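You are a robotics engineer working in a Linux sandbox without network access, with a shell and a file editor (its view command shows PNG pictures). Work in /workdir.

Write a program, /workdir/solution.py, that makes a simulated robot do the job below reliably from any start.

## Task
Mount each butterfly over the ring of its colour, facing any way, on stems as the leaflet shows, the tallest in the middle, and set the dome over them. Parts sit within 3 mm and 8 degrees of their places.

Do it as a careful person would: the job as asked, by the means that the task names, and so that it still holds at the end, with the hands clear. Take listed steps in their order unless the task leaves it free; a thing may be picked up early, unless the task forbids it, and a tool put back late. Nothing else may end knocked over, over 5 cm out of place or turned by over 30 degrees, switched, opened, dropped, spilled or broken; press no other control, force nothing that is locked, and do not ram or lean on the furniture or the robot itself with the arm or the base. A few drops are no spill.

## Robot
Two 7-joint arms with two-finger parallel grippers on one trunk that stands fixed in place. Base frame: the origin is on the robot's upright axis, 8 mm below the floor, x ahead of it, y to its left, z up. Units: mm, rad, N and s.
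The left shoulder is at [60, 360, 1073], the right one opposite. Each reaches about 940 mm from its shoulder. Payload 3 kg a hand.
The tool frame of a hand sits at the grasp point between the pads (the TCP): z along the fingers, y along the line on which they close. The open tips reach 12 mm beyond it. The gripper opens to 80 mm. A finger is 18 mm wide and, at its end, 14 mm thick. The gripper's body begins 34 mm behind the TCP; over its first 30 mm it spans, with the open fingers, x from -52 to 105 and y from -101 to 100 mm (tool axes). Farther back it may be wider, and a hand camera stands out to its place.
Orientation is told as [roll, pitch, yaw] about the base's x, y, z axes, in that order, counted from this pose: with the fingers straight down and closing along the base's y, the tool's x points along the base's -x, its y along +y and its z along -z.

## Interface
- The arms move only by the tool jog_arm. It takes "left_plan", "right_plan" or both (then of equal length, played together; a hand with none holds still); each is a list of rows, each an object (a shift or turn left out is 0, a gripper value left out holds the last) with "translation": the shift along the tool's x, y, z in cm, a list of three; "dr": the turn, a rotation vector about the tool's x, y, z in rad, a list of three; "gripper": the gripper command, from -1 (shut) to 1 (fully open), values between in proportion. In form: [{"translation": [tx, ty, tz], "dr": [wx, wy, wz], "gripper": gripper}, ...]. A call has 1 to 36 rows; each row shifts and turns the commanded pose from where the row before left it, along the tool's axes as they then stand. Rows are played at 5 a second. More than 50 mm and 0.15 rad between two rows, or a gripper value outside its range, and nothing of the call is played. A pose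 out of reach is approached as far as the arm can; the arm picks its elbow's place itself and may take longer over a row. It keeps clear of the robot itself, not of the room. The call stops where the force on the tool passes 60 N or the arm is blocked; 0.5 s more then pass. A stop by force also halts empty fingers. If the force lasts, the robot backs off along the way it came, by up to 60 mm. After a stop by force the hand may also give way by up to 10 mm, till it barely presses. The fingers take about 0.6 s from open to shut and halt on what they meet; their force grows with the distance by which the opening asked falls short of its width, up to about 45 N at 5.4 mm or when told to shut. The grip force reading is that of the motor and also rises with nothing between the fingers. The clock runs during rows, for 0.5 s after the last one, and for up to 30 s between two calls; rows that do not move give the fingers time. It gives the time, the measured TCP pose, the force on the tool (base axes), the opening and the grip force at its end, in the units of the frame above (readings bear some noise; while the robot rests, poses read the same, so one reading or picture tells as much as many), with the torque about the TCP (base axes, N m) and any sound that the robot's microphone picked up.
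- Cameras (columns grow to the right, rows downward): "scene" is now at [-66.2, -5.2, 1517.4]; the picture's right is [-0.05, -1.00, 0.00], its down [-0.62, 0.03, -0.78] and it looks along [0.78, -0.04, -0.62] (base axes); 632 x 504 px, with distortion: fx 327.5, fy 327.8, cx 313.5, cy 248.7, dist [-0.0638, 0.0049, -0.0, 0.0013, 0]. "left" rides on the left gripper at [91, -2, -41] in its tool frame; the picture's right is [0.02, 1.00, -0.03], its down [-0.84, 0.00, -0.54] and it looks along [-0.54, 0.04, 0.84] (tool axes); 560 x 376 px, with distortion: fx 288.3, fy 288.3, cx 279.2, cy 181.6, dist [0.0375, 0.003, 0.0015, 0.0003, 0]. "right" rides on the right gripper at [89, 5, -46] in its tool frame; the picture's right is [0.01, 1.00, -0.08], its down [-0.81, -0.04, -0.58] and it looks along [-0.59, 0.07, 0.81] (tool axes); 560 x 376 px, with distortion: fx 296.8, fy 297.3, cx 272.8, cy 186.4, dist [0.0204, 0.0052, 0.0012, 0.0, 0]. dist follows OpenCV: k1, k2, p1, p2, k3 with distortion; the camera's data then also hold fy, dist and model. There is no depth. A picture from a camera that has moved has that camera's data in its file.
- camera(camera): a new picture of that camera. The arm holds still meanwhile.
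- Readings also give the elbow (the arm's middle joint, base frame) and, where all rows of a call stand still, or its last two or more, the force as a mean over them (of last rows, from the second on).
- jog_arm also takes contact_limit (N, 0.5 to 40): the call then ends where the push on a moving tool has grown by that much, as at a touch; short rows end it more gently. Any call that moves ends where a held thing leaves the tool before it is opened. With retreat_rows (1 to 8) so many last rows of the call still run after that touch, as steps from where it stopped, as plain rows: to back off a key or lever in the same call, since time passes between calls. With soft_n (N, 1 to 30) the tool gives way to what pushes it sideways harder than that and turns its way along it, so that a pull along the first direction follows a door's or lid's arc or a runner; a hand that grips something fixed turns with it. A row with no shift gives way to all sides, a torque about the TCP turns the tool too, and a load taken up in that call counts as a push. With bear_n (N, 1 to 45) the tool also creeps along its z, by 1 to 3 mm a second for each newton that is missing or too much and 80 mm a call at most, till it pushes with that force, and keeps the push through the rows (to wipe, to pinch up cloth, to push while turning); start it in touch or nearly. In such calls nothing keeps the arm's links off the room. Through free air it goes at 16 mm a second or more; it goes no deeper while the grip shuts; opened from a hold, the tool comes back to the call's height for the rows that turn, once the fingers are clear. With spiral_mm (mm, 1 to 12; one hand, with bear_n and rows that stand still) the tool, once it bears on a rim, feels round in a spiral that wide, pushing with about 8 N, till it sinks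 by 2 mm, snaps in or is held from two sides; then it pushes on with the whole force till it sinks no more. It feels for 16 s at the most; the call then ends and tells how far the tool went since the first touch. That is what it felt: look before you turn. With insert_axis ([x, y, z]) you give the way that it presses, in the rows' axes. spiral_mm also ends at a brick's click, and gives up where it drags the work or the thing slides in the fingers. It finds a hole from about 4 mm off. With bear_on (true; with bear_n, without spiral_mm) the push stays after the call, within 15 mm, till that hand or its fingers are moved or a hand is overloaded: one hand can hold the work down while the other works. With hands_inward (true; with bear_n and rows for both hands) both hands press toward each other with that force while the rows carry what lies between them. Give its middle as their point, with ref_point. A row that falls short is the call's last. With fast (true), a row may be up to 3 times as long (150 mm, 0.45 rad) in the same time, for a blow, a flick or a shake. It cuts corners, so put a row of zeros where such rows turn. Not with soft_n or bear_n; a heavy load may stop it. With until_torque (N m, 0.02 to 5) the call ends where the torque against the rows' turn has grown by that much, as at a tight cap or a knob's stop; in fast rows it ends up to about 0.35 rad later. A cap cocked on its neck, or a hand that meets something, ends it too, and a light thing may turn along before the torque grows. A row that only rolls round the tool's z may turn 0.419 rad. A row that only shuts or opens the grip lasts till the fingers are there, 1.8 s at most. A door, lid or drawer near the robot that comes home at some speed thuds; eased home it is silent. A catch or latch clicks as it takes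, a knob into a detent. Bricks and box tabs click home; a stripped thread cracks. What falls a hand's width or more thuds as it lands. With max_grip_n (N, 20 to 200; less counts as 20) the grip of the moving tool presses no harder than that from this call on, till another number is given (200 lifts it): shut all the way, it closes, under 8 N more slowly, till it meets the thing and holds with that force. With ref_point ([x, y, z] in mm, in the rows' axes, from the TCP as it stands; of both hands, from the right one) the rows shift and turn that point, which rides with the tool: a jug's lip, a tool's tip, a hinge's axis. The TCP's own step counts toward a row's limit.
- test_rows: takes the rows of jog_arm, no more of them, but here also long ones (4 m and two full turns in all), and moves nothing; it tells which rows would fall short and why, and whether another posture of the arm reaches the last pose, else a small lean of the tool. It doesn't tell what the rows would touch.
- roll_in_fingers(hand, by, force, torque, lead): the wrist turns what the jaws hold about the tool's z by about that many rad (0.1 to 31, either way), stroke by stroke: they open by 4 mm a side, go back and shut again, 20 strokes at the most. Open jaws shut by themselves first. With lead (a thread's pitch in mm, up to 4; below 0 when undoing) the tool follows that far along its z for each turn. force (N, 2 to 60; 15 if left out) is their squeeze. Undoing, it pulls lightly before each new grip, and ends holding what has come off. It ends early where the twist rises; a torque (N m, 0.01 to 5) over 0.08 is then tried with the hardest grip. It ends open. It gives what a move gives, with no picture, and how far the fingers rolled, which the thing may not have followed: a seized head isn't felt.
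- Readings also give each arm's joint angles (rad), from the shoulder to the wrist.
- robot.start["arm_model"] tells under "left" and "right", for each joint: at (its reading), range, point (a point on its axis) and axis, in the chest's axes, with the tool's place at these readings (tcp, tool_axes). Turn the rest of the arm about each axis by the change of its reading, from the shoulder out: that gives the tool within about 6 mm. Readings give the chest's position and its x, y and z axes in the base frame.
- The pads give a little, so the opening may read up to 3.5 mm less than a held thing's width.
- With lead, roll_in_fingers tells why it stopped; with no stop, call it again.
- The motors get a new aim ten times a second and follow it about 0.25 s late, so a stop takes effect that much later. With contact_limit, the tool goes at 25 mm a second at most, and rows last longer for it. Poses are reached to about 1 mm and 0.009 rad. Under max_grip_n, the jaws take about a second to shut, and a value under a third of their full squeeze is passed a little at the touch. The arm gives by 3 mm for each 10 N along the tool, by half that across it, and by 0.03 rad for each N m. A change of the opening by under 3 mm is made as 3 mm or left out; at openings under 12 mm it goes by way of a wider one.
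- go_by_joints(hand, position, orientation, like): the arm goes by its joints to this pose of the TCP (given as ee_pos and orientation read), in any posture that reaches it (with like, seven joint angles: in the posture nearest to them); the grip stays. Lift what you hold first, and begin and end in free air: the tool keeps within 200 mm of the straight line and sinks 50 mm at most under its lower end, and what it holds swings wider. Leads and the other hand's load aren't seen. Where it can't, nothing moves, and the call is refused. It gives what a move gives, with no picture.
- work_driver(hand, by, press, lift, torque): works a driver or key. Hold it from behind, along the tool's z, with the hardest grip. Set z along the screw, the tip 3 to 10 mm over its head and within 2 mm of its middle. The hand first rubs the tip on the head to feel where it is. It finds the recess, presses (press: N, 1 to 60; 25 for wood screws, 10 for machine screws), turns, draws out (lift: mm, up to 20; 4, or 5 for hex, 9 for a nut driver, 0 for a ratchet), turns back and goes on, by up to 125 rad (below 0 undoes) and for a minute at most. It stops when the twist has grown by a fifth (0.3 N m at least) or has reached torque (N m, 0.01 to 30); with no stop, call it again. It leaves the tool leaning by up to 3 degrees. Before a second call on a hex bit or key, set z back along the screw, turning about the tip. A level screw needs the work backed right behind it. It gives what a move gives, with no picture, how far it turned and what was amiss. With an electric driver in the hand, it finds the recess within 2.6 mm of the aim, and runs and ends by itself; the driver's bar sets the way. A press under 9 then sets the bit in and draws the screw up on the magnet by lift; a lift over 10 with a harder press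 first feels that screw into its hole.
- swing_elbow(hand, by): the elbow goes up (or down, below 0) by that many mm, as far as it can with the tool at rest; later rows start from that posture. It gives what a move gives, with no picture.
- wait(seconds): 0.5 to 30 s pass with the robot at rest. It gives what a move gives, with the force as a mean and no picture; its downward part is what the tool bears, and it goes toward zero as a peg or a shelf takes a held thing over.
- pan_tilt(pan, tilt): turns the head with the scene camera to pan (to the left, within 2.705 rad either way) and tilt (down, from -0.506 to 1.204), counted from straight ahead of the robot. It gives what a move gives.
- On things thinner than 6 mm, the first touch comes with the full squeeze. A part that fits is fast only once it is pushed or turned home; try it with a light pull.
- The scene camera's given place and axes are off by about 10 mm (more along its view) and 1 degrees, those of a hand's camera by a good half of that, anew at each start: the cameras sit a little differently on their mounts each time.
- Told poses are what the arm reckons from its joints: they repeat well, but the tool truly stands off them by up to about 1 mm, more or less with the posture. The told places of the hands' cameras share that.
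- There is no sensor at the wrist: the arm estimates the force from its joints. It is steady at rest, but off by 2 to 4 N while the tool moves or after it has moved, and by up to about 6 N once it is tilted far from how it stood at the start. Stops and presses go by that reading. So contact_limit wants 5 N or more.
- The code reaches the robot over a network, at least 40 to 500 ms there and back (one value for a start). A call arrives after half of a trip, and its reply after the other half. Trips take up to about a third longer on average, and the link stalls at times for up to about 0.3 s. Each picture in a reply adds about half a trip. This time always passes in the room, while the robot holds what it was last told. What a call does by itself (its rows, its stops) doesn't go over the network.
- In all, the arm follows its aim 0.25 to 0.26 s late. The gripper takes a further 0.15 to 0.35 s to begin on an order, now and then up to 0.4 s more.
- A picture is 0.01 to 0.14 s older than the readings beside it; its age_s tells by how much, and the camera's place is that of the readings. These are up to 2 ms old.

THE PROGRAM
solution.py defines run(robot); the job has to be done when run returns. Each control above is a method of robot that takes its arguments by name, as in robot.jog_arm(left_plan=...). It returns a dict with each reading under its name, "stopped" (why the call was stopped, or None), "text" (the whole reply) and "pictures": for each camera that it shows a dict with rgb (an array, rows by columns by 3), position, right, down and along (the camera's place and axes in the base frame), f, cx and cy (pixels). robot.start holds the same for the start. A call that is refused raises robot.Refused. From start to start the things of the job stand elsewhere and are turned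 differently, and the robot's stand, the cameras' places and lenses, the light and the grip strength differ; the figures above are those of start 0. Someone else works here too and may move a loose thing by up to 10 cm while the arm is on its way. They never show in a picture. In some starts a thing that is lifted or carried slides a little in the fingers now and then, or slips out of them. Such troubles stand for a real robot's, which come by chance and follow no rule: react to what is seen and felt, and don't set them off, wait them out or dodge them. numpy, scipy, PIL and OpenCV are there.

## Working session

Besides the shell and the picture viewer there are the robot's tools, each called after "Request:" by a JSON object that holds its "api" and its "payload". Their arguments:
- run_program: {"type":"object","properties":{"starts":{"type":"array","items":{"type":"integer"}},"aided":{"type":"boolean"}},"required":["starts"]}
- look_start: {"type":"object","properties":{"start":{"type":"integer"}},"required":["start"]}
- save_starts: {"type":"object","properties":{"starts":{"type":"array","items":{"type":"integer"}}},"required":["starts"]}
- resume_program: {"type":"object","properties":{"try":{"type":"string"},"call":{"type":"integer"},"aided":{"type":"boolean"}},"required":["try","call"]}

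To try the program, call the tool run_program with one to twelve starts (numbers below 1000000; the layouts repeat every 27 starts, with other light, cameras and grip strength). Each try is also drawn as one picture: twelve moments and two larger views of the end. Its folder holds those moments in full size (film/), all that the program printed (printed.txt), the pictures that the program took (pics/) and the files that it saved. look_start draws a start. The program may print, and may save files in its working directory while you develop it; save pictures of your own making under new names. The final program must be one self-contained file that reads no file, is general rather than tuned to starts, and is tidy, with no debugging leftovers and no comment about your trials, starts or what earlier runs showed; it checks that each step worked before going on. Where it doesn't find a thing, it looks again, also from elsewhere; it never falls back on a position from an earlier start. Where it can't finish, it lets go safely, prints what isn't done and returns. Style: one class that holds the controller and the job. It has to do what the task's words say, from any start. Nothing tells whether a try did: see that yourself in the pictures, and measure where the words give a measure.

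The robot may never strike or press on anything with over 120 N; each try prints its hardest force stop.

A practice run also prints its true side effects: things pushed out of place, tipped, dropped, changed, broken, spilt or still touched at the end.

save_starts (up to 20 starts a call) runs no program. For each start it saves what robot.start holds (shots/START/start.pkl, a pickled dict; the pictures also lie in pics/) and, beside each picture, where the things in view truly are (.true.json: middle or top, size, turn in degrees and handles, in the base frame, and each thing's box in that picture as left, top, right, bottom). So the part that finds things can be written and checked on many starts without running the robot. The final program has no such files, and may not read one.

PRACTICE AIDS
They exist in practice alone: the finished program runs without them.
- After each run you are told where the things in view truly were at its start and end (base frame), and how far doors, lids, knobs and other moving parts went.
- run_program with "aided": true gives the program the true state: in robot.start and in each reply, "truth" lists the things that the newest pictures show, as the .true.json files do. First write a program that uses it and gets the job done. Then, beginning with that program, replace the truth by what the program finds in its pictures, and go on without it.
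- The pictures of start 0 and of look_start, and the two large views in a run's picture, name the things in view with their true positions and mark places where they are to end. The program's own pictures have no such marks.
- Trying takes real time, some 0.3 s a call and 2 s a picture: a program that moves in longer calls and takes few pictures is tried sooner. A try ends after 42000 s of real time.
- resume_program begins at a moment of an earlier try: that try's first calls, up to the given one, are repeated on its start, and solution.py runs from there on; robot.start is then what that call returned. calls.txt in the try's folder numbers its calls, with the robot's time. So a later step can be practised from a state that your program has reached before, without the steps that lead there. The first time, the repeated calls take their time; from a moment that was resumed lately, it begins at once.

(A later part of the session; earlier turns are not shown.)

```bash
cd /workdir; cat src/e_plan.py src/f_move.py
```

```text
    # ---- Planning -----------------------------------------------------------------------------

    def posture(self, hand, tools):
        """For tool poses, with the elbow up: the reach to spare, and the wrist's bend and roll."""
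        x, z = tools[..., :3, 0], tools[..., :3, 2]
        flange = tools[..., :3, 3] - HAND_LENGTH * z - self.shoulders[hand]
        forearm = unit(flange)
        for _ in range(4):
            outward = unit(forearm - z * dot(forearm, z))
            wrist = flange - WRIST_OFFSET * outward
            span, line = norm(wrist, axis=-1, keepdims=True), unit(wrist)
            cosine = (span ** 2 + FOREARM ** 2 - UPPER_ARM ** 2) / (2 * span * FOREARM)
            dip = FOREARM_KINK + np.arccos(np.clip(cosine, -1, 1))
            forearm = line * np.cos(dip) + unit(line * line[..., 2:] - UP) * np.sin(dip)
        bend = np.arccos(dot(forearm, z)) * (dot(outward, line) > 0)
        roll = np.arctan2(dot(np.cross(outward, x), z), -dot(outward, x))
        roll = (roll * (1 if hand == "right" else -1) + 2.36) % (2 * np.pi) - 2.36
        return REACH - span[..., 0], bend[..., 0], roll[..., 0]

    def effort(self, hand, tools):
        """How awkward tool poses are for an arm; infinite where it can't take them."""
        spare, bend, roll = self.posture(hand, tools)
        lean = np.arccos(np.clip(-tools[..., 2, 2], -1, 1))
        effort = (np.maximum(1 - spare / 25, 0) ** 2 + 8 * np.maximum(0.55 - bend, 0) ** 2
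                  + 0.15 * roll ** 2 + 1.25 * lean ** 2 + 0.25 * lean)
        possible = (spare > 0) & (bend > 0.3) & (-1.8 < roll) & (roll < 3.4) & (lean < 1.2)
        return np.where(possible, effort, np.inf)

    def obstacles(self, *but):
        """Spheres that fill the leaflet, the pegs and all known parts but these."""
        pegs = [(*self.on_kit(peg + z * UP), radius) for peg in self.pegs
                for z, radius in ((-4, 7), (7, 3))]
        return np.vstack([self.leaflet, *pegs, *(self.balls(part) for part in self.parts
                                                 if not any(part is other for other in but))])

    def clearance(self, hand, tool, opening, obstacles):
        """The least gap between the hand and the obstacles or, but for its fingers, the ground."""
        lens = np.repeat(self.lenses[hand][:3, 3] * (1, 0, 1), 2)
        boxes = np.vstack([FINGER_BOXES + np.repeat((0, opening / 2, 0), 2), HAND_BOXES,
                           CAMERA_BOX + lens])
        middles, halves = (boxes[:, 1::2] + boxes[:, ::2]) / 2, (boxes[:, 1::2] - boxes[:, ::2]) / 2
        near = obstacles[norm(obstacles[:, :3] - transform(tool, -110 * UP), axis=1) < 220]
        local = transform(inv(tool), near[:, :3])
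        local[:, 1] = abs(local[:, 1])
        gaps = norm(np.maximum(abs(local[:, None] - middles) - halves, 0), axis=-1) - near[:, 3:]
        skin = lattice((-1, 1), around(1, 0.25), (-1, 1)).reshape(-1, 1, 3)
        skin = middles[1:] + halves[1:] * skin
        skin = transform(tool, np.vstack([skin, skin * (1, -1, 1)]))
        floor = self.ground(skin, 4)
        if self.margin == ROOMY:
            floor[:, 1:] += CLUTTER_HEIGHT * ~self.over(CLUTTER_FREE, skin[:, 1:])
        heights = (skin[..., 2] - floor)[self.over(DESK, skin, 30)]
        return min(gaps.min(initial=99), heights.min(initial=99))

    def lift_needed(self, tool, opening, berth):
        """How far the fingers must rise to clear the ground, giving its steps this berth."""
        sides = np.outer((1, -1), (opening / 2, opening / 2 + 14))
        tips = transform(tool, lattice(around(9, 4.5), sides, np.arange(-12, 13, 3)))
        return max((self.ground(tips, berth) + 1 - tips[..., 2]).max(), 0)

    def hidden_share(self, hand, tool, obstacles):
        """The share of what lies between the fingers that others overlap as seen from above it."""
        eye = (raised(tool, 35) @ self.lenses[hand])[:3, 3]
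        others = obstacles[len(self.leaflet):]
        points = tool[:3, 3] - np.arange(0, 30, 5)[:, None] * UP
        depth = unit(points - eye) @ (others[:, :3] - eye).T
        miss = ((others[:, :3] - eye) ** 2).sum(1) - depth ** 2
        return (miss < (others[:, 3] + 4) ** 2).any(1).mean()

    def has_failed(self, tool):
        """Whether a grasp much like this one has been tried in vain."""
        return any(norm((tool - other)[:3, 3]) < 4 and angle_between(tool, other) < 0.2
                   for other in self.failed)

    def bites(self, hold, pose):
        """Whether the pads cover enough of a stem's length, at a pose in the tool's frame."""
        if hold not in SPANS:
            return True
        x, _, z = transform(pose, self.scale * (np.arange(*SPANS[hold])[:, None] + 0.5) * UP).T
        return ((abs(x) < 9) & (z < 12) & (abs(x) + z < 18)).sum() >= 4

    def approach_cost(self, hand, tool, opening, obstacles, picking):
        """The cost of coming straight down to a tool pose; infinite if that can't be done.

        Also gives the pose, which for picking is lifted till the finger tips clear the ground.
        """
        lift, wider = (self.lift_needed(tool, opening, berth) for berth in (1, 3))
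        tool, gap = raised(tool, lift * picking), np.inf
        if lift > (6 if picking else 2.5) or picking and self.has_failed(tool):
            return np.inf, tool
        for height in APPROACH:
            gap = min(gap, self.clearance(hand, raised(tool, height), opening, obstacles))
            if gap < self.margin:
                return np.inf, tool
        cost = self.effort(hand, np.array([tool, raised(tool, 45)])).max()
        cost += 0.2 * lift + 2 * (wider > lift + 2) + 4 * max(1 - gap / 12, 0) ** 2
        return cost + (self.hidden_share(hand, tool, obstacles) if picking else 0), tool

    def best_tool(self, hand, tools, opening, obstacles, bound, picking):
        """The cost, index and pose of the cheapest tool pose under a bound, or None."""
        efforts, best = self.effort(hand, tools), None
        for index in np.argsort(efforts):
            if efforts[index] >= bound:
                break
            tool = tools[index]
            key = (hand, tool.tobytes(), opening, obstacles.sum(), picking)
            if key not in self.costs:
                self.costs[key] = self.approach_cost(hand, tool, opening, obstacles, picking)
            cost, tool = self.costs[key]
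            if cost < bound:
                bound, best = cost, SimpleNamespace(cost=cost, index=index, tool=tool)
        return best

    def plan(self, kind, starts, goals, obstacles, bound):
        """The cheapest move under a bound that takes a part from any start to any goal, or None."""
        width, plays, heights = GRIPS[kind]
        if kind in STEM_LENGTHS and starts[0, 2, 2] < 0.9:
            heights += (*range(heights[0] - 5, 0, -7), STEM_LENGTHS[kind] + 2, -1,
                        STEM_LENGTHS[kind] + 5)
        tilts = np.array([frame(turn=(0, tilt, 0)) for tilt in np.radians(around(150, 5))])
        options, best = [], None
        for hand, height in product(HANDS, heights):
            grips = frame(self.scale * height * UP) @ tilts @ DOWNWARD @ frame(-PAD_POINT * UP)
            picks, places = (self.effort(hand, poses @ grips[:, None]).min(1)
                             for poses in (starts, goals))
            for play, (grip, pick, place) in product(plays, zip(grips, picks, places)):
                cost = (1.5 * plays.index(play) + 0.7 * heights.index(height) ** 0.7
                        + 0.3 * (hand != self.working))
                options.append((cost + pick + place, cost, place, hand, play, grip))
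        for least, cost, rest, hand, play, grip in sorted(options, key=lambda option: option[0]):
            if least >= bound:
                break
            opening = self.scale * width + 2 * play
            pick = self.best_tool(hand, starts @ grip, opening, obstacles, bound - cost - rest,
                                  picking=True)
            if not pick or not self.bites(kind, inv(pick.tool) @ starts[pick.index]):
                continue
            place = self.best_tool(hand, goals @ inv(starts[pick.index]) @ pick.tool,
                                   self.scale * width + plays[0], obstacles,
                                   bound - cost - pick.cost, picking=False)
            if place:
                bound = cost + pick.cost + place.cost
                best = SimpleNamespace(cost=bound, hand=hand, hold=kind, opening=opening, job=None,
                                       index=pick.index, pick=pick.tool,
                                       motion=place.tool @ inv(pick.tool))
        return best

    def plan_mount(self, kind, starts, goals, obstacles, bound):
        """The cheapest move to a seat; a short stem may go in by its pin, over the taller ones."""
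        move = self.plan(kind, starts, goals, obstacles, bound)
        if kind == "short" and starts[0, 2, 2] > 0.99:
            hold, place = HOLDS[kind][-1]
            other = self.plan(hold, starts @ frame(self.scale * place),
                              goals @ frame(self.scale * place), obstacles,
                              (move.cost if move else bound) - PIN_COST)
            if other:
                other.cost += PIN_COST
                return other
        return move

    def room(self, points, obstacles):
        """How far points on the tray are, seen from above, from obstacles, walls and edges."""
        balls = np.vstack([obstacles, (*self.plinth.pose[:3, 3], PLINTH_RADIUS)])
        return np.min([(cdist(points[:, :2], balls[:, :2]) - balls[:, 3]).min(1),
                       self.inset(TRAY, points) - 8, -self.inset(RACK, points) - 11], axis=0)

    def free_spots(self, reach, obstacles):
        """Places on the tray with this much room round them, nearest the plinth first."""
        spots = self.on_kit(lattice(around(90, 10), np.arange(-380, 300, 10), [TRAY[4]]))
        spots, free = spots.reshape(-1, 3), []
        room = self.room(spots, obstacles)
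        for index in np.argsort(-room):
            if room[index] > reach and all(norm(spots[index] - spot) > 60 for spot in free):
                free.append(spots[index])
        return sorted(free, key=lambda spot: norm(spot - self.plinth.pose[:3, 3]))[:8]

    def rests(self, part, attitude, obstacles):
        """Poses on free spots of the tray in which a part rests at an attitude, turned any way."""
        if part.kind in STEM_LENGTHS and attitude[2, 2] < 0.99:
            attitude = frame(turn=FALLS[part.kind][0])
        pose = self.grounded(part.kind, attitude)
        spots = self.free_spots(28 if part.kind == "butterfly" else 18, obstacles)
        twins = len(alike(part.kind, pose)) if pose[2, 2] > 0.99 else 1
        rests = []
        for spot, yaw in product(spots, np.arange(0, 2 * np.pi / twins, 0.35)):
            rest = SimpleNamespace(kind=part.kind, pose=frame(spot, yaw * UP) @ pose)
            balls = self.balls(rest)
            if (self.room(balls[:, :3], obstacles) > balls[:, 3] + 4).all():
                rests.append(rest.pose)
        return rests

    def plan_relay(self, part, goals, obstacles, bound):
        """The first half of the cheapest way to a goal by a stop on the tray, at the whole cost."""
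        best, starts = None, alike(part.kind, part.pose)
        for attitude in [np.eye(4)] + [part.pose] * int(part.pose[2, 2] < 0.9):
            for rest in self.rests(part, attitude, obstacles):
                rests = alike(part.kind, rest)
                onward = self.plan_mount(part.kind, rests, goals, obstacles, bound - RELAY_COST)
                move = onward and self.plan(part.kind, starts, rests, obstacles,
                                            bound - RELAY_COST - onward.cost)
                if move:
                    move.cost += onward.cost + RELAY_COST
                    best, bound = move, move.cost
        return best

    def plan_aside(self, part, obstacles):
        """A move that takes a part to a free spot and rights it as far as can be, or None."""
        holds = [(part.kind, np.eye(4))] + [(hold, frame(*at)) for hold, *at in HOLDS[part.kind]]
        turns = RIGHTINGS if part.kind == "butterfly" else RIGHTINGS[:1]
        attitudes = [frame(turn=turn) for turn in turns if np.cos(norm(turn)) > part.pose[2, 2]]
        choices = [self.rests(part, attitude, obstacles) for attitude in attitudes + [part.pose]]
        if part.pose[2, 2] < 0.9 and choices[0] and choices[-1]:
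            # What can't be righted at once is best laid so that it can be righted from there.
            lying, upright = (np.vstack([alike(part.kind, rest) for rest in rests])
                              for rests in (choices[-1], choices[0]))
            onward = self.plan(part.kind, lying, upright, obstacles, np.inf)
            choices.insert(-1, [choices[-1][onward.index // 2]] if onward else [])
        for rests, (hold, handle) in product(choices, holds):
            goals = [alike(hold, rest @ handle) for rest in rests]
            move = goals and self.plan(hold, alike(hold, part.pose @ handle), np.vstack(goals),
                                       obstacles, np.inf)
            if move:
                move.part = part
                return move
        lying_stem = part.kind in STEM_LENGTHS and part.pose[2, 2] < 0.4
        return self.plan_nudge(part, obstacles) if lying_stem and self.margin == BRUSHING else None

    def plan_nudge(self, part, obstacles):
        """A push of the shut fingers that ploughs an end of a lying stem off a wall, or None."""
        ends = transform(part.pose,
                         self.scale * np.outer((-TENON, STEM_LENGTHS[part.kind] + PIN), UP))
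        fingers = alike("nudge", frame((-17, 0, 2), (0, 1.57, 0)) @ frame(turn=(1.57, 0, 0)))
        for aside, slant in product((22, 13), (0.3, 0.15, 0)):
            best, bound = None, np.inf
            for (near, far), side, finger in product((ends, ends[::-1]), (1, -1), fingers[:, None]):
                end = frame(near, np.arctan2(*(far - near)[1::-1]) * UP)
                move = self.plan("nudge", end @ frame(turn=side * slant * UP) @ finger,
                                 end @ frame((17, side * aside, 0), side * 0.45 * UP) @ finger,
                                 obstacles, bound)
                if move:
                    move.part, best, bound = part, move, move.cost
            if best:
                return best
        return None

    # ---- Moving -------------------------------------------------------------------------------

    def tool(self, hand):
        turn = Rotation.from_euler("xyz", self.reading[hand + "_orientation"]).as_rotvec()
        return frame(self.reading[hand + "_ee_pos"], turn) @ DOWNWARD

    def coordinates(self, hand, tool):
        """A tool's position, lean and yaw, the yaw counted within the wrist's range."""
        axis = np.cross(tool[:3, 2], UP)
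        lean = unit(axis) * np.arctan2(norm(axis), -tool[2, 2])
        level = frame(turn=-lean) @ tool @ DOWNWARD
        away = tool[:3, 3] - self.shoulders[hand]
        middle = np.arctan2(away[1], away[0]) + (np.pi / 4 if hand == "right" else -np.pi / 4)
        yaw = middle + (yaw_of(level) - middle + np.pi) % (2 * np.pi) - np.pi
        return np.array([*tool[:3, 3], *lean, yaw])

    def between(self, hand, start, end, stride=45):
        """Tool poses from after one up to another, no more than a row's length apart."""
        first, last = self.coordinates(hand, start), self.coordinates(hand, end)
        change = last - first
        count = 1 + int(max(norm(change[:3]) / stride, (norm(change[3:6]) + abs(change[6])) / 0.14))
        return [frame(at[:3], at[3:6]) @ frame(turn=at[6] * UP) @ DOWNWARD
                for at in np.linspace(first, last, count + 1)[1:]]

    def play(self, hand, poses, opening=None, rest=0, **options):
        """Lead the tool through these poses; tell whether it got there without a stop."""
        steps = [inv(before) @ after for before, after in zip([self.tool(hand), *poses], poses)]
        rows = [{"translation": (step[:3, 3] / 10).tolist(),
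                 "dr": Rotation.from_matrix(step[:3, :3]).as_rotvec().tolist()}
                for step in steps + [np.eye(4)] * rest]
        if opening is not None:
            rows[0]["gripper"] = float(np.clip(opening / 40 - 1, -1, 1))
        for first in range(0, len(rows), 36):
            self.reading = self.robot.jog_arm(**{hand + "_plan": rows[first:first + 36]}, **options)
            if self.reading["stopped"]:
                return False
        return True

    def go(self, hand, *tools, stride=45, **options):
        """Move by way of these poses, through free air."""
        poses = [pose for start, end in zip([self.tool(hand), *tools], tools)
                 for pose in self.between(hand, start, end, stride)]
        arrived = self.play(hand, poses, **options)
        self.check_hold()
        if not arrived:
            raise RuntimeError(f"the {hand} arm was stopped: {self.reading['stopped']}")

    def descend(self, hand, goal, stride, force):
        """Come straight down to a pose, from close above it, but stop at a touch."""
        tool = self.tool(hand)
        above = raised(goal, tool[2, 3] - goal[2, 3])
        self.play(hand, self.between(hand, tool, above) + self.between(hand, above, goal, stride),
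                  contact_limit=force)
        self.check_hold()

    def check_hold(self):
        if self.held and (self.reading[self.held.hand + "_width"] < 2
                          or "left the tool" in str(self.reading["stopped"])):
            part, self.held = self.held.part, None
            self.forget(part)
            raise RuntimeError(f"the {part.kind} part left the fingers")

    def overhead(self, hand, tool, height):
        """The pose at a height over a tool pose, drawn in as far as the arm's reach asks."""
        tool = raised(tool, max(height - tool[2, 3], 0))
        inward = unit((self.shoulders[hand] - tool[:3, 3]) * (1, 1, 0))
        return frame(inward * max(-1.1 * self.posture(hand, tool)[0], 0)) @ tool

    def is_free(self, hand, tool, margin, opening=None):
        """Whether the hand, with what it holds or if opened wider, keeps this margin at a pose."""
        load = self.held.part if self.held else None
        obstacles, width = self.obstacles(load), max(opening or 0, self.reading[hand + "_width"])
        gap = self.clearance(hand, tool, width, obstacles)
        if load:
            balls = self.balls(SimpleNamespace(kind=load.kind, pose=tool @ self.held.pose))
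            gaps = cdist(balls[:, :3], obstacles[:, :3]) - balls[:, 3:] - obstacles[:, 3]
            gap = gaps.min(initial=gap)
        return gap > margin

    def travel(self, hand, goal, opening=None):
        """Go up, across at the lowest safe height, and down to a pose; open only once up."""
        start = self.tool(hand)
        hanging = norm(self.held.pose[:3, 3]) + TENON if self.held else 15
        safe = self.plinth.pose[2, 3] + (150 if "dome" in self.missing() else 70) + hanging
        lowest = max(safe, min(start[2, 3], goal[2, 3]))
        for height in lowest + np.arange(0, 260, 20):
            corners = [self.overhead(hand, pose, height) for pose in (start, goal)]
            if all(self.is_free(hand, pose, 15, opening)
                   for pose in self.between(hand, *corners, 20)):
                break
        if opening and opening > self.reading[hand + "_width"] + 3 and start[2, 3] < height:
            self.go(hand, corners[0])
        self.go(hand, *corners, goal, opening=opening, rest=1)

    def work_with(self, hand):
        """Give the work to an empty hand, with its elbow up; the other goes out of the way."""
        if self.working not in (None, hand):
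            self.travel(self.working, frame(PARKED[self.working]) @ DOWNWARD)
        fresh, self.working = hand != self.working, hand
        if hand and (fresh or abs(self.reading[hand + "_joint angles"][2]) > 1.3):
            if not fresh:
                self.travel(hand, frame(READY[hand]) @ DOWNWARD)
            with suppress(self.robot.Refused):
                self.reading = self.robot.go_by_joints(hand=hand, position=list(READY[hand]),
                                                       orientation=[0, 0, 0], like=list(ELBOW_UP))

    def look(self, hand, target, heading, dip, distance, lowest=160):
        """A picture of a place from about the given direction; None if the arm can't get there."""
        lens, tries = self.lenses[hand], []
        for veer, sink, back, squint in product(around(1.2, 0.2), np.arange(0, 0.7, 0.15),
                                                (0, 0.15, 0.3, 0.5), (0, 0.2)):
            aim = frame(target, (heading + veer) * UP) @ frame(turn=(0, dip - sink, 0))
            eye = transform(aim, (-distance * (1 + back), 0, 0))
            tilt = dip - sink - squint - np.arcsin(lens[2, 2])
            tool = (frame(eye, (heading + veer) * UP) @ frame(turn=(0, tilt, 0)) @ DOWNWARD
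                    @ frame(-lens[:3, 3]))
            if min(tool[2, 3], eye[2]) > self.plinth.pose[2, 3] + lowest:
                tries.append((abs(veer) + 2 * sink + 2 * back + 2 * squint, tool))
        for _, tool in sorted(tries, key=lambda pair: pair[0]):
            if np.isfinite(self.effort(hand, tool)) and self.is_free(hand, tool, 20, 80):
                self.work_with(hand)
                self.travel(hand, tool, opening=80)
                return self.photograph(hand)
        return None
```

```bash
cd /workdir; sed -n 1,260p src/g_job.py
```

```text
    # ---- The survey ---------------------------------------------------------------------------

    def nearest_hands(self, point):
        return sorted(HANDS, key=lambda hand: norm(point - self.shoulders[hand]))

    def find_plinth(self):
        """Find the plinth from the head, then from the nearer hand; give that hand's view."""
        for gaze in (None, (0, 0.7), (0.5, 0.7), (-0.5, 0.7)):
            self.work_with(None)
            if gaze:
                self.reading = self.robot.pan_tilt(pan=gaze[0], tilt=gaze[1])
            score, pose = match_plinth(self.photograph("scene"), np.arange(300, 1200, 3),
                                       np.arange(-800, 800, 3), np.arange(700, 1001, 25))
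            if score < 0.42:
                continue
            self.plinth = SimpleNamespace(kind="plinth", pose=pose)
            x, y, z = middle = pose[:3, 3]
            view = self.look(self.nearest_hands(middle)[0], middle, self.heading(), 0.9, 380, 220)
            if not view:
                continue
            score, pose = match_plinth(view, x + around(220, 2), y + around(200, 2),
                                       z + around(90, 15))
            if score > 0.45:
                self.plinth.pose = pose
                if self.fit(self.plinth, [view], (20, 20, 20, 0, 0, 0.2)) > 0.4:
                    return view
        raise RuntimeError("the plinth is not to be seen")

    def measure_plinth(self, views):
        """See where the plinth now is, if the views show enough of it; give how far it moved."""
        plinth = SimpleNamespace(**vars(self.plinth))
        views = sorted(views, key=lambda view: -self.outline(plinth, view).count)[:3]
        if not views or self.outline(plinth, views[0]).count < 60:
            return 0
        if self.slide(plinth, views, lattice(around(5, 1), around(5, 1), [0])) < 0:
            poses = [self.plinth.pose @ frame(turn=yaw * UP) for yaw in around(0.3, 0.06)]
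            self.choose(plinth, views[:1], poses, lattice(around(110, 3), around(110, 3), [0]))
        if self.fit(plinth, views, (3, 3, 1.5, 0, 0, 0.004)) < 0.55:
            raise RuntimeError("the plinth isn't where it was seen")
        for part in self.parts:
            if self.over(TRAY, part.pose[:3, 3]):
                part.pose = plinth.pose @ inv(self.plinth.pose) @ part.pose
        moved, self.plinth = norm((plinth.pose - self.plinth.pose)[:3, 3]), plinth
        return moved

    def tour(self, hand):
        """A hand's views from its stations along the tray."""
        for y, heading, dip, distance in STATIONS[hand]:
            view = self.look(hand, self.on_kit((0, y, 0)), self.heading() + heading, dip, distance)
            if view:
                yield view

    def heading(self):
        """The way across the tray; each trouble varies it, so that no search is a repeat."""
        return yaw_of(self.plinth.pose) + 0.4 * np.sin(2 * self.troubles)

    def missing(self):
        """The kinds of the parts whose places aren't known."""
        kinds = [*STEM_OF_RING.values(), *["butterfly"] * len(RINGS), "dome"]
        for part in self.parts:
            kinds.remove(part.kind)
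        return kinds

    def forget(self, part):
        self.parts = [other for other in self.parts if other is not part]
        self.forgotten.append((part.kind, self.middle(part)))

    def review(self, views, least=28):
        """Forget the parts that the views should show but don't, and find the missing ones."""
        self.measure_plinth(views)
        shifts = lattice(around(3, 1), around(3, 1), [0]).reshape(-1, 3)
        for part in self.parts:
            near = self.views_of(self.middle(part), views, 3)
            if len(near) > 1 and self.likeness([part], near, shifts).max() < -15:
                self.forget(part)
        for family in (["butterfly"], ["dome"], STEM_LENGTHS):
            kinds = [kind for kind in family if kind in self.missing()]
            if kinds and len(views) > 1:
                self.detect(kinds, views, least)
        self.name_butterflies(views)

    def name_butterflies(self, views):
        unnamed = [part for part in self.parts if part.kind == "butterfly" and not part.colour]
        if unnamed:
            names = sorted(set(STEM_OF_RING) - {part.colour for part in self.parts})
            fields = PAINTED["butterfly"][:, :3] - 2 * PAINTED["butterfly"][:, 6:9]
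            patches = [transform(part.pose, self.scale * fields) for part in unnamed]
            for part, name in zip(unnamed, self.name_colours(patches, views, names)):
                part.colour = name

    def name_colours(self, patches, views, names):
        """Share out colour names among patches of points, by their hue and saturation."""
        tints = []
        for patch in patches:
            seen = [sample(view.rgb, project(view, patch))
                    for view in self.views_of(patch.mean(0), views, 3)]
            hue, saturation, _ = colorsys.rgb_to_hsv(*np.nanmedian(np.vstack(seen), axis=0))
            tints.append(saturation * np.exp(2j * np.pi * hue))
        known = [0.7 * np.exp(1j * np.radians(HUES[name])) if name in HUES else 0 for name in names]
        _, chosen = linear_sum_assignment(abs(np.subtract.outer(tints, known)) ** 2)
        return [names[index] for index in chosen]

    def survey(self):
        """Look the kit over with both hands, calibrating on the plinth and the butterflies."""
        views = [self.find_plinth()]
        self.parts = []
        self.calibrate([self.plinth], views)
        self.find_leaflet(views)
        for hand in self.nearest_hands(self.plinth.pose[:3, 3]):
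            marks = [self.plinth] + self.parts
            for view in self.tour(hand):
                if self.align(view, marks):
                    self.calibrate(marks, [old for old in views if old.shift.any()] + [view])
                views.append(view)
            for view in views:
                self.place_camera(view)
            self.detect(["butterfly"], views, attitudes=[False])
        marks = [self.plinth] + self.parts
        aligned = [view for view in views if view.shift.any() or self.align(view, marks)]
        self.calibrate(marks, aligned)
        self.find_leaflet(views)
        self.pegs = self.in_kit([mark.pose[:3, 3] for mark in marks])[1:]
        self.review(views)
        patches = [self.on_kit(ring + 9.5 * compass(16)) for ring in RINGS]
        self.steps = self.list_steps(self.name_colours(patches, views, sorted(STEM_OF_RING)))

    def inspect(self, place):
        """Review what is round a place and, if a part is still missing, the whole tray."""
        target, views = np.append(place[:2], self.ground(place)), []
        for heading, dip in ((0.7, 1.0), (-0.7, 1.0), (0.0, 0.7), (1.5, 1.3)):
            view = self.look(self.nearest_hands(target)[0], target, self.heading() + heading, dip,
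                             290)
            views += [view] if view else []
            if len(views) == 2 and not self.missing():
                break
        self.review(views, least=60)
        if self.missing():
            hands = sorted(HANDS, key=lambda hand: hand != self.working)
            self.review(views + [view for hand in hands for view in self.tour(hand)])

    # ---- Handling parts -----------------------------------------------------------------------

    def close_in(self, part, move):
        """Measure a part from beside and from above its grasp, and give the pose to take it at."""
        hand, grasp = move.hand, inv(part.pose) @ move.pick
        aside = [raised(move.pick, height) @ frame((0, side, 0))
                 for height, side in product((75, 110), (55, -55, 30, -30))]
        aside = [tool for tool in aside
                 if np.isfinite(self.effort(hand, tool)) and self.is_free(hand, tool, 12)]
        self.work_with(hand)
        self.travel(hand, (aside + [raised(move.pick, 75)])[0], opening=move.opening)
        views, shifts = [self.photograph(hand)], lattice(around(5, 1), around(5, 1), [0])
        if self.likeness([part], views, shifts.reshape(-1, 3)).max() > -8:
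            hover = raised(move.pick, 35)
            self.go(hand, self.overhead(hand, hover, self.tool(hand)[2, 3]), hover, rest=1)
            views.append(self.photograph(hand))
            self.slide(part, views, shifts)
            if (self.settle(part, views) > 0.3 and self.likeness([part], views)[0] > 15
                    and self.likeness([part], views[1:])[0] > -8):
                if part.kind == "butterfly":
                    self.allow_lean(part, views)
                return part.pose @ grasp
        self.forget(part)
        raise RuntimeError(f"the {part.kind} part isn't where it was seen")

    def reach_down(self, part, move):
        """Bring the fingers down to where a move begins, and give that pose."""
        hand, pick = move.hand, self.close_in(part, move)
        if angle_between(pick, move.pick) > 0.4:
            raise RuntimeError(f"the {part.kind} part is turned otherwise than it seemed")
        self.descend(hand, pick, 5, 10)
        if norm((self.tool(hand) - pick)[:3, 3]) > 6:
            self.failed.append(pick)
            raise RuntimeError(f"the fingers can't get down to the {part.kind} part")
        return pick

    def nudge(self, part, move):
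        """Push an end of a stem round; as it may roll, it has to be found anew."""
        hand, start = move.hand, self.reach_down(part, move)
        end = start @ inv(move.pick) @ move.motion @ move.pick
        self.play(hand, self.between(hand, start, end, 2), contact_limit=5)
        self.go(hand, raised(self.tool(hand), 45), stride=15)
        self.failed.append(start)
        self.forget(part)
        raise RuntimeError(f"the {part.kind} part lay too tight to grasp, and was nudged")

    def take(self, part, move):
        """Grasp a part, and note how it sits in the fingers."""
        hand, pick = move.hand, self.reach_down(part, move)
        if part.pose[2, 2] < 0.4 and pick[2, 3] < self.ground(self.middle(part)) + 18:
            self.descend(hand, raised(pick, -5), 1, 5)
        self.play(hand, [], opening=0, rest=1, max_grip_n=45 if part.kind == "dome" else 25)
        if abs(self.reading[hand + "_width"] + 1 - self.scale * GRIPS[move.hold][0]) > 3:
            self.play(hand, [], opening=move.opening, rest=1)
            self.failed.append(pick)
            self.forget(part)
            raise RuntimeError(f"the fingers didn't close on the {part.kind} part")
        # The jaws centre and square the part, so only a miss within the pads' plane remains.
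        miss = inv(self.tool(hand)) @ pick
        miss = frame(miss[:3, 3] * (1, 0, 1), (0, np.arctan2(miss[0, 2], miss[2, 2]), 0))
        self.held = SimpleNamespace(hand=hand, part=part, hold=move.hold, origin=part.pose,
                                    pose=miss @ inv(pick) @ part.pose)

    def carried(self):
        return self.tool(self.held.hand) @ self.held.pose

    def measure_held(self, view):
        """See how the part now sits in the fingers."""
        part, tool = self.held.part, self.tool(self.held.hand)
        part.pose = self.carried()
        pads = tool @ frame(PAD_POINT * UP)
        shifts = np.append(0, np.arange(-20, 6, 0.5))[:, None] * UP
        scores = self.likeness([part], [view], shifts)
        if scores.max() > max(scores[0], 0) + 6:
            part.pose = frame(shifts[scores.argmax()]) @ part.pose
        swing = 0.05 if part.kind == "dome" else 0.004
        if self.fit(part, [view], (0.2, 0.7, 0.2, 0.005, swing, 0), pads) > 0.3:
            self.held.pose = inv(tool) @ part.pose

    def bring(self, goal, height):
        """The tool pose that has the held part level with a goal, and so far above it."""
        part = self.carried()
        pose = frame(goal[:3, 3] + height * UP, np.cross(part[:3, 2], goal[:3, 2]))
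        return pose @ frame(-part[:3, 3]) @ self.tool(self.held.hand)

    def lower(self, goal):
        """Ease the held part down toward a goal; give how far above it the part comes to rest."""
        hand = self.held.hand
        self.go(hand, self.bring(goal, 22), stride=15)
        way = goal[:3, 3] - self.carried()[:3, 3]
        if norm(way[:2]) > 5:
            raise RuntimeError(f"the {hand} arm doesn't get there")
        beyond = 20 if self.held.part.kind in STEM_LENGTHS else 9
        self.descend(hand, frame(way - beyond * UP) @ self.tool(hand), 2.2, 7)
        return self.carried()[2, 3] - goal[2, 3]

    def release(self):
        """Let the part settle in a loose grip, then open as far as there is room, and lift off."""
        hand, part, tool = self.held.hand, self.held.part, self.tool(self.held.hand)
        width, plays, _ = GRIPS[self.held.hold]
        part.pose, self.held = self.carried(), None
        obstacles = self.obstacles(part)
        for opening in self.scale * width + np.array([24, 18, 12, 9, plays[0]]):
            if self.lift_needed(tool, opening, 3) < 4 and all(
                    self.clearance(hand, raised(tool, height), opening, obstacles) > 4
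                    for height in (0, 15, 30, 45)):
                break
        for stage in sorted({self.scale * width + plays[0], opening}):
            self.play(hand, [], opening=stage, rest=2)
        self.go(hand, raised(self.tool(hand), 45), stride=15, rest=1)

    def carry(self, goal, height):
        self.travel(self.held.hand, raised(goal @ inv(self.held.pose), height))

    def set_down(self, goal):
        """Put the held part down on the tray; an early touch is tried once more."""
        hand, part = self.held.hand, self.held.part
        self.carry(goal, 50)
        if self.lower(goal) > 2:
            self.descend(hand, raised(self.tool(hand), -25), 2.2, 7)
```

```bash
cd /workdir; sed -n 261,500p src/g_job.py
```

```text
        self.release()
        part.pose = frame((part.pose - goal)[:3, 3] * (1, 1, 0)) @ goal

    def take_aim(self, job):
        """From above a job's place, measure the held part and the plinth."""
        hand = self.held.hand
        self.go(hand, self.bring(self.goal(job), AIM_HEIGHTS[job.kind]), stride=15, rest=1)
        for closer in range(1 + (job.kind == "dome")):
            if closer:
                self.descend(hand, self.bring(self.goal(job), 24), 5, 10)
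            view = self.photograph(hand)
            self.measure_held(view)
            if self.measure_plinth([view]) > 8:
                raise RuntimeError("the plinth has been moved")

    def seat(self, job):
        """Put the held part home. If it is blocked, aim anew and feel round for where it sinks."""
        centre, beside = np.zeros((1, 3)), (4, 0, 0)
        for offsets in (centre, np.vstack([centre, beside, centre, 1.8 * compass(6)]),
                        3.5 * compass(10)):
            self.take_aim(job)
            highest = -np.inf
            for offset in offsets:
                height = self.lower(frame(offset) @ self.goal(job))
                if -6 < height < 4 or (self.reading["stopped"] and height < highest - 6):
                    return
                highest = max(highest, height)
                self.go(self.held.hand, raised(self.tool(self.held.hand), 24 - height), stride=15)
        raise RuntimeError(f"the {job.name} doesn't go home")

    def mount(self, goal, job):
        """Carry the held part to its seat, put it home, and see that it sits there."""
        hand, part = self.held.hand, self.held.part
        self.carry(goal, AIM_HEIGHTS[job.kind])
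        self.seat(job)
        self.release()
        part.pose = frame(self.on_kit(job.place), yaw_of(part.pose) * UP)
        view = self.photograph(hand)
        self.measure_plinth([view])
        shifts = [lattice(around(1, 1), around(1, 1), zs) for zs in (around(2, 1), (7, 9, 11))]
        home, high = (self.likeness([part], [view], grid.reshape(-1, 3)).max() for grid in shifts)
        if home < max(high - 5, 0):
            raise RuntimeError(f"the {job.name} isn't plainly seen in its place")

    # ---- The job ------------------------------------------------------------------------------

    def goal(self, job):
        return frame(self.on_kit(job.place))

    @staticmethod
    def suits(part, job):
        return (part.kind, part.colour) == (job.kind, job.colour)

    def fills(self, part, job):
        return (self.suits(part, job) and part.pose[2, 2] > 0.99
                and norm(part.pose[:3, 3] - self.on_kit(job.place)) < 5)

    def open_jobs(self):
        return [job for step in self.steps for job in step
                if not any(self.fills(part, job) for part in self.parts)]

    @staticmethod
    def list_steps(colours):
        """The leaflet's steps, each a list of jobs: far rings first, low butterflies first."""
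        stems, butterflies = ({kind: [] for kind in STEM_LENGTHS} for _ in range(2))
        for ring, colour in sorted(zip(RINGS, colours), key=lambda pair: -pair[0][0]):
            kind = STEM_OF_RING[colour]
            stem = f"{kind} stem of the {colour} ring"
            stems[kind].append(Job(stem, kind, None, ring, []))
            butterflies[kind].append(Job(f"{colour} butterfly", "butterfly", colour,
                                         ring + STEM_LENGTHS[kind] * UP, [stem]))
        dome = Job("dome", "dome", None, -DOME_STEP * UP,
                   [job.name for step in (*stems.values(), *butterflies.values()) for job in step])
        return [stems["medium"] + stems["tall"], stems["short"], *butterflies.values(), [dome]]

    def loose_parts(self, *jobs):
        """The parts that suit any of these jobs and aren't mounted yet."""
        return [part for part in self.parts if any(self.suits(part, job) for job in jobs)
                and not any(self.fills(part, other) for step in self.steps for other in step)]

    def strays(self, radius):
        """The loose stems and butterflies that are within this distance of the plinth's middle."""
        return [part for part in self.loose_parts(*self.open_jobs())
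                if part.kind != "dome" and self.radius(part) < radius]

    def next_move(self, jobs, margin):
        """The best move toward one of these jobs, or None. A move to a relay has no job."""
        best, bound, self.costs, self.margin = None, np.inf, {}, margin
        for relay, job in product((False, True), jobs):
            if bound < (RELAY_COST + 2 if relay else 3):
                break
            goals = turned(self.goal(job))
            seats = [part for part in self.parts if job.kind == "butterfly"
                     and norm(part.pose[:2, 3] - goals[0][:2, 3]) < 5]
            for part in self.loose_parts(job):
                starts, obstacles = alike(part.kind, part.pose), self.obstacles(part, *seats)
                move = (self.plan_relay(part, goals, obstacles, bound) if relay else
                        self.plan_mount(part.kind, starts, goals, obstacles, bound))
                if move:
                    move.part, move.job = part, None if relay else job
                    best, bound = move, move.cost
        return best

    def blockers(self, part):
        """The parts, none with another on it, that keep the hands from a part; loose ones first."""
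        small = [other for other in self.parts if other.kind != "dome"]
        for others in (self.strays(np.inf), small):
            wish = self.plan_aside(part, self.obstacles(*others))
            if wish:
                tools = [raised(wish.pick, height) for height in APPROACH]
                return [other for other in others if other is not part
                        and not any(top.pose[2, 3] > other.pose[2, 3] + 10
                                    and norm((top.pose - other.pose)[:2, 3]) < 5 for top in small)
                        and any(self.clearance(wish.hand, tool, wish.opening, self.balls(other))
                                < self.margin for tool in tools)]
        return []

    def easing_move(self, parts, margin):
        """A move that puts aside one of these awkward parts or a part in its way, or None."""
        self.costs, self.margin = {}, margin
        for part in parts:
            if part.kind == "dome" or sum(part is other for other in self.eased) > 1:
                continue
            move = self.plan_aside(part, self.obstacles(part))
            # A sphere under the desk keeps the free spots away from the part, but not the hand.
            reserved = (*self.middle(part) - 99 * UP, 45)
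            for other in [] if move else self.blockers(part):
                move = move or self.plan_aside(other, np.vstack([self.obstacles(other), reserved]))
            if move:
                self.eased.append(move.part)
                return move
        return None

    def any_move(self, jobs):
        """The most careful move that clears the plinth or else serves these jobs, or None."""
        move = (self.easing_move(self.strays(PLINTH_RADIUS + 12), TIGHT)
                or self.next_move(jobs, ROOMY))
        for margin in (TIGHT, BRUSHING):
            move = (move or self.next_move(jobs, margin)
                    or self.easing_move(self.loose_parts(*jobs), margin))
        return move

    def advance(self):
        """Make one move in the first unfinished step; a step that is stuck waits for the others."""
        names = {job.name for job in self.open_jobs()}
        steps = [[job for job in step if job.name in names and names.isdisjoint(job.needs)]
                 for step in self.steps]
        jobs = min(filter(None, steps), key=lambda jobs: self.stalls.count(jobs[0].name) // 2)
        if jobs[0].kind == "dome":
            self.inspect(self.plinth.pose[:3, 3])
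            if len(self.open_jobs()) != 1:
                return
        move = self.any_move(jobs)
        if not move:
            self.stalls.append(jobs[0].name)
            why = "can't be reached" if self.loose_parts(jobs[0]) else "isn't found"
            for part in self.loose_parts(jobs[0]):
                self.forget(part)
                self.inspect(self.middle(part))
            raise RuntimeError(f"the {jobs[0].name} {why}")
        goal = move.motion @ move.part.pose
        if move.hold == "nudge":
            self.nudge(move.part, move)
        elif move.job:
            self.take(move.part, move)
            self.mount(goal, move.job)
        else:
            self.take(move.part, move)
            self.set_down(goal)

    def let_go(self):
        """Stand the held part on a free spot of the tray."""
        hand, part = self.held.hand, self.held.part
        obstacles = self.obstacles(part)
        poses = np.array([pose for rest in self.rests(part, np.eye(4), obstacles)
                          for pose in alike(part.kind, rest)] + [self.held.origin])
        place = self.best_tool(hand, poses @ inv(self.held.pose), self.reading[hand + "_width"] + 8,
                               obstacles, np.inf, picking=False)
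        self.set_down(poses[place.index if place else -1])

    def recover(self):
        """After a trouble, free the hand and look again."""
        if self.held:
            self.let_go()
        if self.working:
            self.inspect(self.tool(self.working)[:3, 3])

    def withdraw(self):
        """Put down what may still be held, and take the hands out of the way."""
        with suppress(RuntimeError, self.robot.Refused):
            if self.held:
                self.let_go()
        with suppress(RuntimeError, self.robot.Refused):
            if self.held:
                drop = self.carried()[2, 3] - self.on_kit((0, 0, DESK[4]))[2]
                self.descend(self.held.hand, raised(self.tool(self.held.hand), -drop), 4, 7)
                self.release()
        with suppress(RuntimeError, self.robot.Refused):
            self.work_with(None)

    def run(self):
        """Build the display, and print what isn't done."""
        for hand in sorted(HANDS, key=lambda hand: -abs(self.tool(hand)[1, 3])):
            self.play(hand, self.between(hand, self.tool(hand), frame(PARKED[hand]) @ DOWNWARD))
        troubled = False
        for _ in range(MOST_MOVES):
            try:
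                if not self.steps:
                    self.survey()
                    troubled = bool(self.missing())
                elif troubled:
                    self.recover()
                    troubled = False
                elif self.open_jobs():
                    self.advance()
                else:
                    break
            except (RuntimeError, self.robot.Refused) as trouble:
                print(f"Trouble: {trouble}")
                troubled, self.troubles = True, self.troubles + 1
            if self.troubles > MOST_TROUBLES:
                break
        self.withdraw()
        left_over = [job.name for job in self.open_jobs()] if self.steps else ["all of it"]
        print(f"Not done: {', '.join(left_over)}" if left_over else "The display is complete.")


def run(robot):
    DisplayBuilder(robot).run()
```

Request:
{"api": "run_program", "payload": {"starts": [230,232], "aided": true}}

```text
start 230: the program ran to its end; ended at 1257 s after 373 calls; force stops 0; side effects: none; picture: runs/039_start230/film.png
truly, at the start (base frame, mm): tall brass stem middle [809.0, -267.0, 874.0], turned -104.0 degrees; enamel butterfly middle [737.0, -250.0, 849.0], turned -94.0 degrees; medium brass stem middle [753.0, -394.0, 860.0], turned -167.0 degrees; enamel butterfly middle [694.0, -118.0, 849.0], turned -112.0 degrees; short brass stem middle [827.0, -111.0, 849.0], turned -3.0 degrees; enamel butterfly middle [718.0, -327.0, 849.0], turned -118.0 degrees; medium brass stem middle [819.0, -226.0, 862.0], turned -134.0 degrees; enamel butterfly middle [656.0, -271.0, 849.0], turned -97.0 degrees; short brass stem middle [759.0, -440.0, 837.0], turned -86.0 degrees; enamel butterfly middle [756.0, -174.0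, 849.0], turned -92.0 degrees; medium brass stem middle [798.0, -308.0, 862.0], turned -72.0 degrees; enamel butterfly middle [675.0, -194.0, 849.0], turned -110.0 degrees; short brass stem middle [843.0, -325.0, 837.0], turned -71.0 degrees; enamel butterfly middle [637.0, -347.0, 849.0], turned -100.0 degrees; display dome middle [865.0, 294.0, 902.0], turned -18.0 degrees; butterfly plinth middle [797.0, 9.0, 842.0], turned -104.0 degrees
truly, at the end (base frame, mm): tall brass stem middle [798.0, 11.0, 881.0], turned -21.0 degrees; enamel butterfly middle [738.0, -249.0, 849.0], turned -94.0 degrees; medium brass stem middle [787.0, -38.0, 870.0], turned -147.0 degrees; enamel butterfly middle [695.0, -117.0, 849.0], turned -112.0 degrees; short brass stem middle [811.0, 58.0, 858.0], turned -62.0 degrees; enamel butterfly middle [697.0, -358.0, 842.0], turned -160.0 degrees; medium brass stem middle [763.0, 45.0, 870.0], turned 119.0 degrees; enamel butterfly middle [657.0, -269.0, 849.0], turned -97.0 degrees; short brass stem middle [752.0, -3.0, 858.0], turned -127.0 degrees; enamel butterfly middle [757.0, -173.0, 849.0], turned -92.0 degrees; medium brass stem middle [847.0, 25.0, 870.0], turned -72.0 degrees; enamel butterfly middle [676.0, -193.0, 849.0], turned -110.0 degrees; short brass stem middle [834.0, -23.0, 858.0], turned -66.0 degrees; enamel butterfly middle [638.0, -345.0, 849.0], turned -100.0 degrees; display dome middle [866.0, 295.0, 902.0], turned -18.0 degrees; butterfly plinth middle [799.0, 11.0, 842.0], turned -104.0 degrees
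truly, parts that move: curling wand switch turns from 0 (shut) to 50 (open) degrees: -0 at the start, -0 to -0 on the way, -0 at the end; roller drawer slides from 0 (shut) to 240 (open) mm: 43.9 at the start, 43.9 to 43.9 on the way, 43.9 at the end; wide middle drawer slides from 0 (shut) to 240 (open) mm: 0 at the start, 0 to 0 on the way, 0 at the end
Trouble: laid medium 6
Trouble: laid tall 5
Trouble: the tall part left the fingers
Trouble: laid short 10
Trouble: laid short 25
Trouble: the short stem of the orange ring isn't plainly seen in its place
([58.0, -376.0, -15.0], -10) [156.0] -> ([49.0, -360.0, -17.0], 121.0)
Trouble: the short part lay too tight to grasp, and was nudged
([55.0, -304.0, -16.0], 27) [-169.0] -> ([52.0, -323.0, -17.0], -149.0)
Trouble: the short part lay too tight to grasp, and was nudged
stems done

start 232: the program ran to its end; ended at 1803 s after 569 calls; force stops 0; side effects: none; picture: runs/039_start232/film.png
truly, at the start (base frame, mm): tall brass stem middle [811.0, -253.0, 869.0], turned -61.0 degrees; enamel butterfly middle [737.0, -243.0, 845.0], turned -88.0 degrees; medium brass stem middle [765.0, -374.0, 856.0], turned 112.0 degrees; enamel butterfly middle [681.0, -114.0, 845.0], turned -106.0 degrees; short brass stem middle [779.0, -129.0, 844.0], turned -172.0 degrees; enamel butterfly middle [657.0, -272.0, 845.0], turned -91.0 degrees; medium brass stem middle [794.0, -227.0, 856.0], turned 146.0 degrees; enamel butterfly middle [646.0, -350.0, 845.0], turned -94.0 degrees; short brass stem middle [732.0, -368.0, 844.0], turned 67.0 degrees; enamel butterfly middle [749.0, -164.0, 845.0], turned -86.0 degrees; medium brass stem middle [805.0, -295.0, 858.0], turned 116.0 degrees; enamel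 butterfly middle [726.0, -322.0, 845.0], turned -113.0 degrees; short brass stem middle [643.0, -35.0, 833.0], turned -151.0 degrees; enamel butterfly middle [669.0, -193.0, 845.0], turned -114.0 degrees; display dome middle [824.0, 248.0, 898.0], turned -33.0 degrees; butterfly plinth middle [771.0, 25.0, 837.0], turned -98.0 degrees
truly, at the end (base frame, mm): tall brass stem middle [771.0, 25.0, 877.0], turned -1.0 degrees; enamel butterfly middle [771.0, 25.0, 923.0], turned -170.0 degrees; medium brass stem middle [765.0, -26.0, 866.0], turned 142.0 degrees; enamel butterfly middle [764.0, -26.0, 899.0], turned -109.0 degrees; short brass stem middle [778.0, 74.0, 854.0], turned -6.0 degrees; enamel butterfly middle [810.0, -7.0, 876.0], turned -111.0 degrees; medium brass stem middle [819.0, 44.0, 866.0], turned -155.0 degrees; enamel butterfly middle [819.0, 43.0, 899.0], turned -140.0 degrees; enamel butterfly middle [688.0, -66.0, 837.0], turned -100.0 degrees; medium brass stem middle [732.0, 56.0, 866.0], turned 44.0 degrees; enamel butterfly middle [732.0, 57.0, 899.0], turned -90.0 degrees; short brass stem middle [811.0, -6.0, 854.0], turned -10.0 degrees; enamel butterfly middle [726.0, 7.0, 876.0], turned -160.0 degrees; display dome middle [824.0, 248.0, 898.0], turned -33.0 degrees; butterfly plinth middle [771.0, 25.0, 837.0], turned -98.0 degrees; butterfly work board middle [764.0, -23.0, 827.0], turned -98.0 degrees
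truly, parts that move: curling wand switch turns from 0 (shut) to 50 (open) degrees: -0 at the start, -0 to -0 on the way, -0 at the end; roller drawer slides from 0 (shut) to 240 (open) mm: 33.9 at the start, 33.9 to 33.9 on the way, 33.9 at the end; wide middle drawer slides from 0 (shut) to 240 (open) mm: 0 at the start, 0 to 0 on the way, 0 at the end
Trouble: laid medium 8
Trouble: laid tall 1
Trouble: the medium part is turned otherwise than it seemed
([58.0, -160.0, -16.0], 1) [173.0] -> ([52.0, -176.0, -17.0], -174.0)
Trouble: the tall part lay too tight to grasp, and was nudged
Trouble: laid short 17
Trouble: laid short 23
([54.0, -375.0, -16.0], -17) [155.0] -> ([50.0, -360.0, -16.0], 124.0)
Trouble: the short part lay too tight to grasp, and was nudged
Trouble: the short stem of the yellow ring isn't plainly seen in its place
([54.0, -304.0, -17.0], 22) [14.0] -> ([47.0, -326.0, -16.0], 41.0)
Trouble: the short part lay too tight to grasp, and was nudged
Trouble: the short stem of the white ring can't be reached
Trouble: the short stem of the white ring can't be reached
stems done
```

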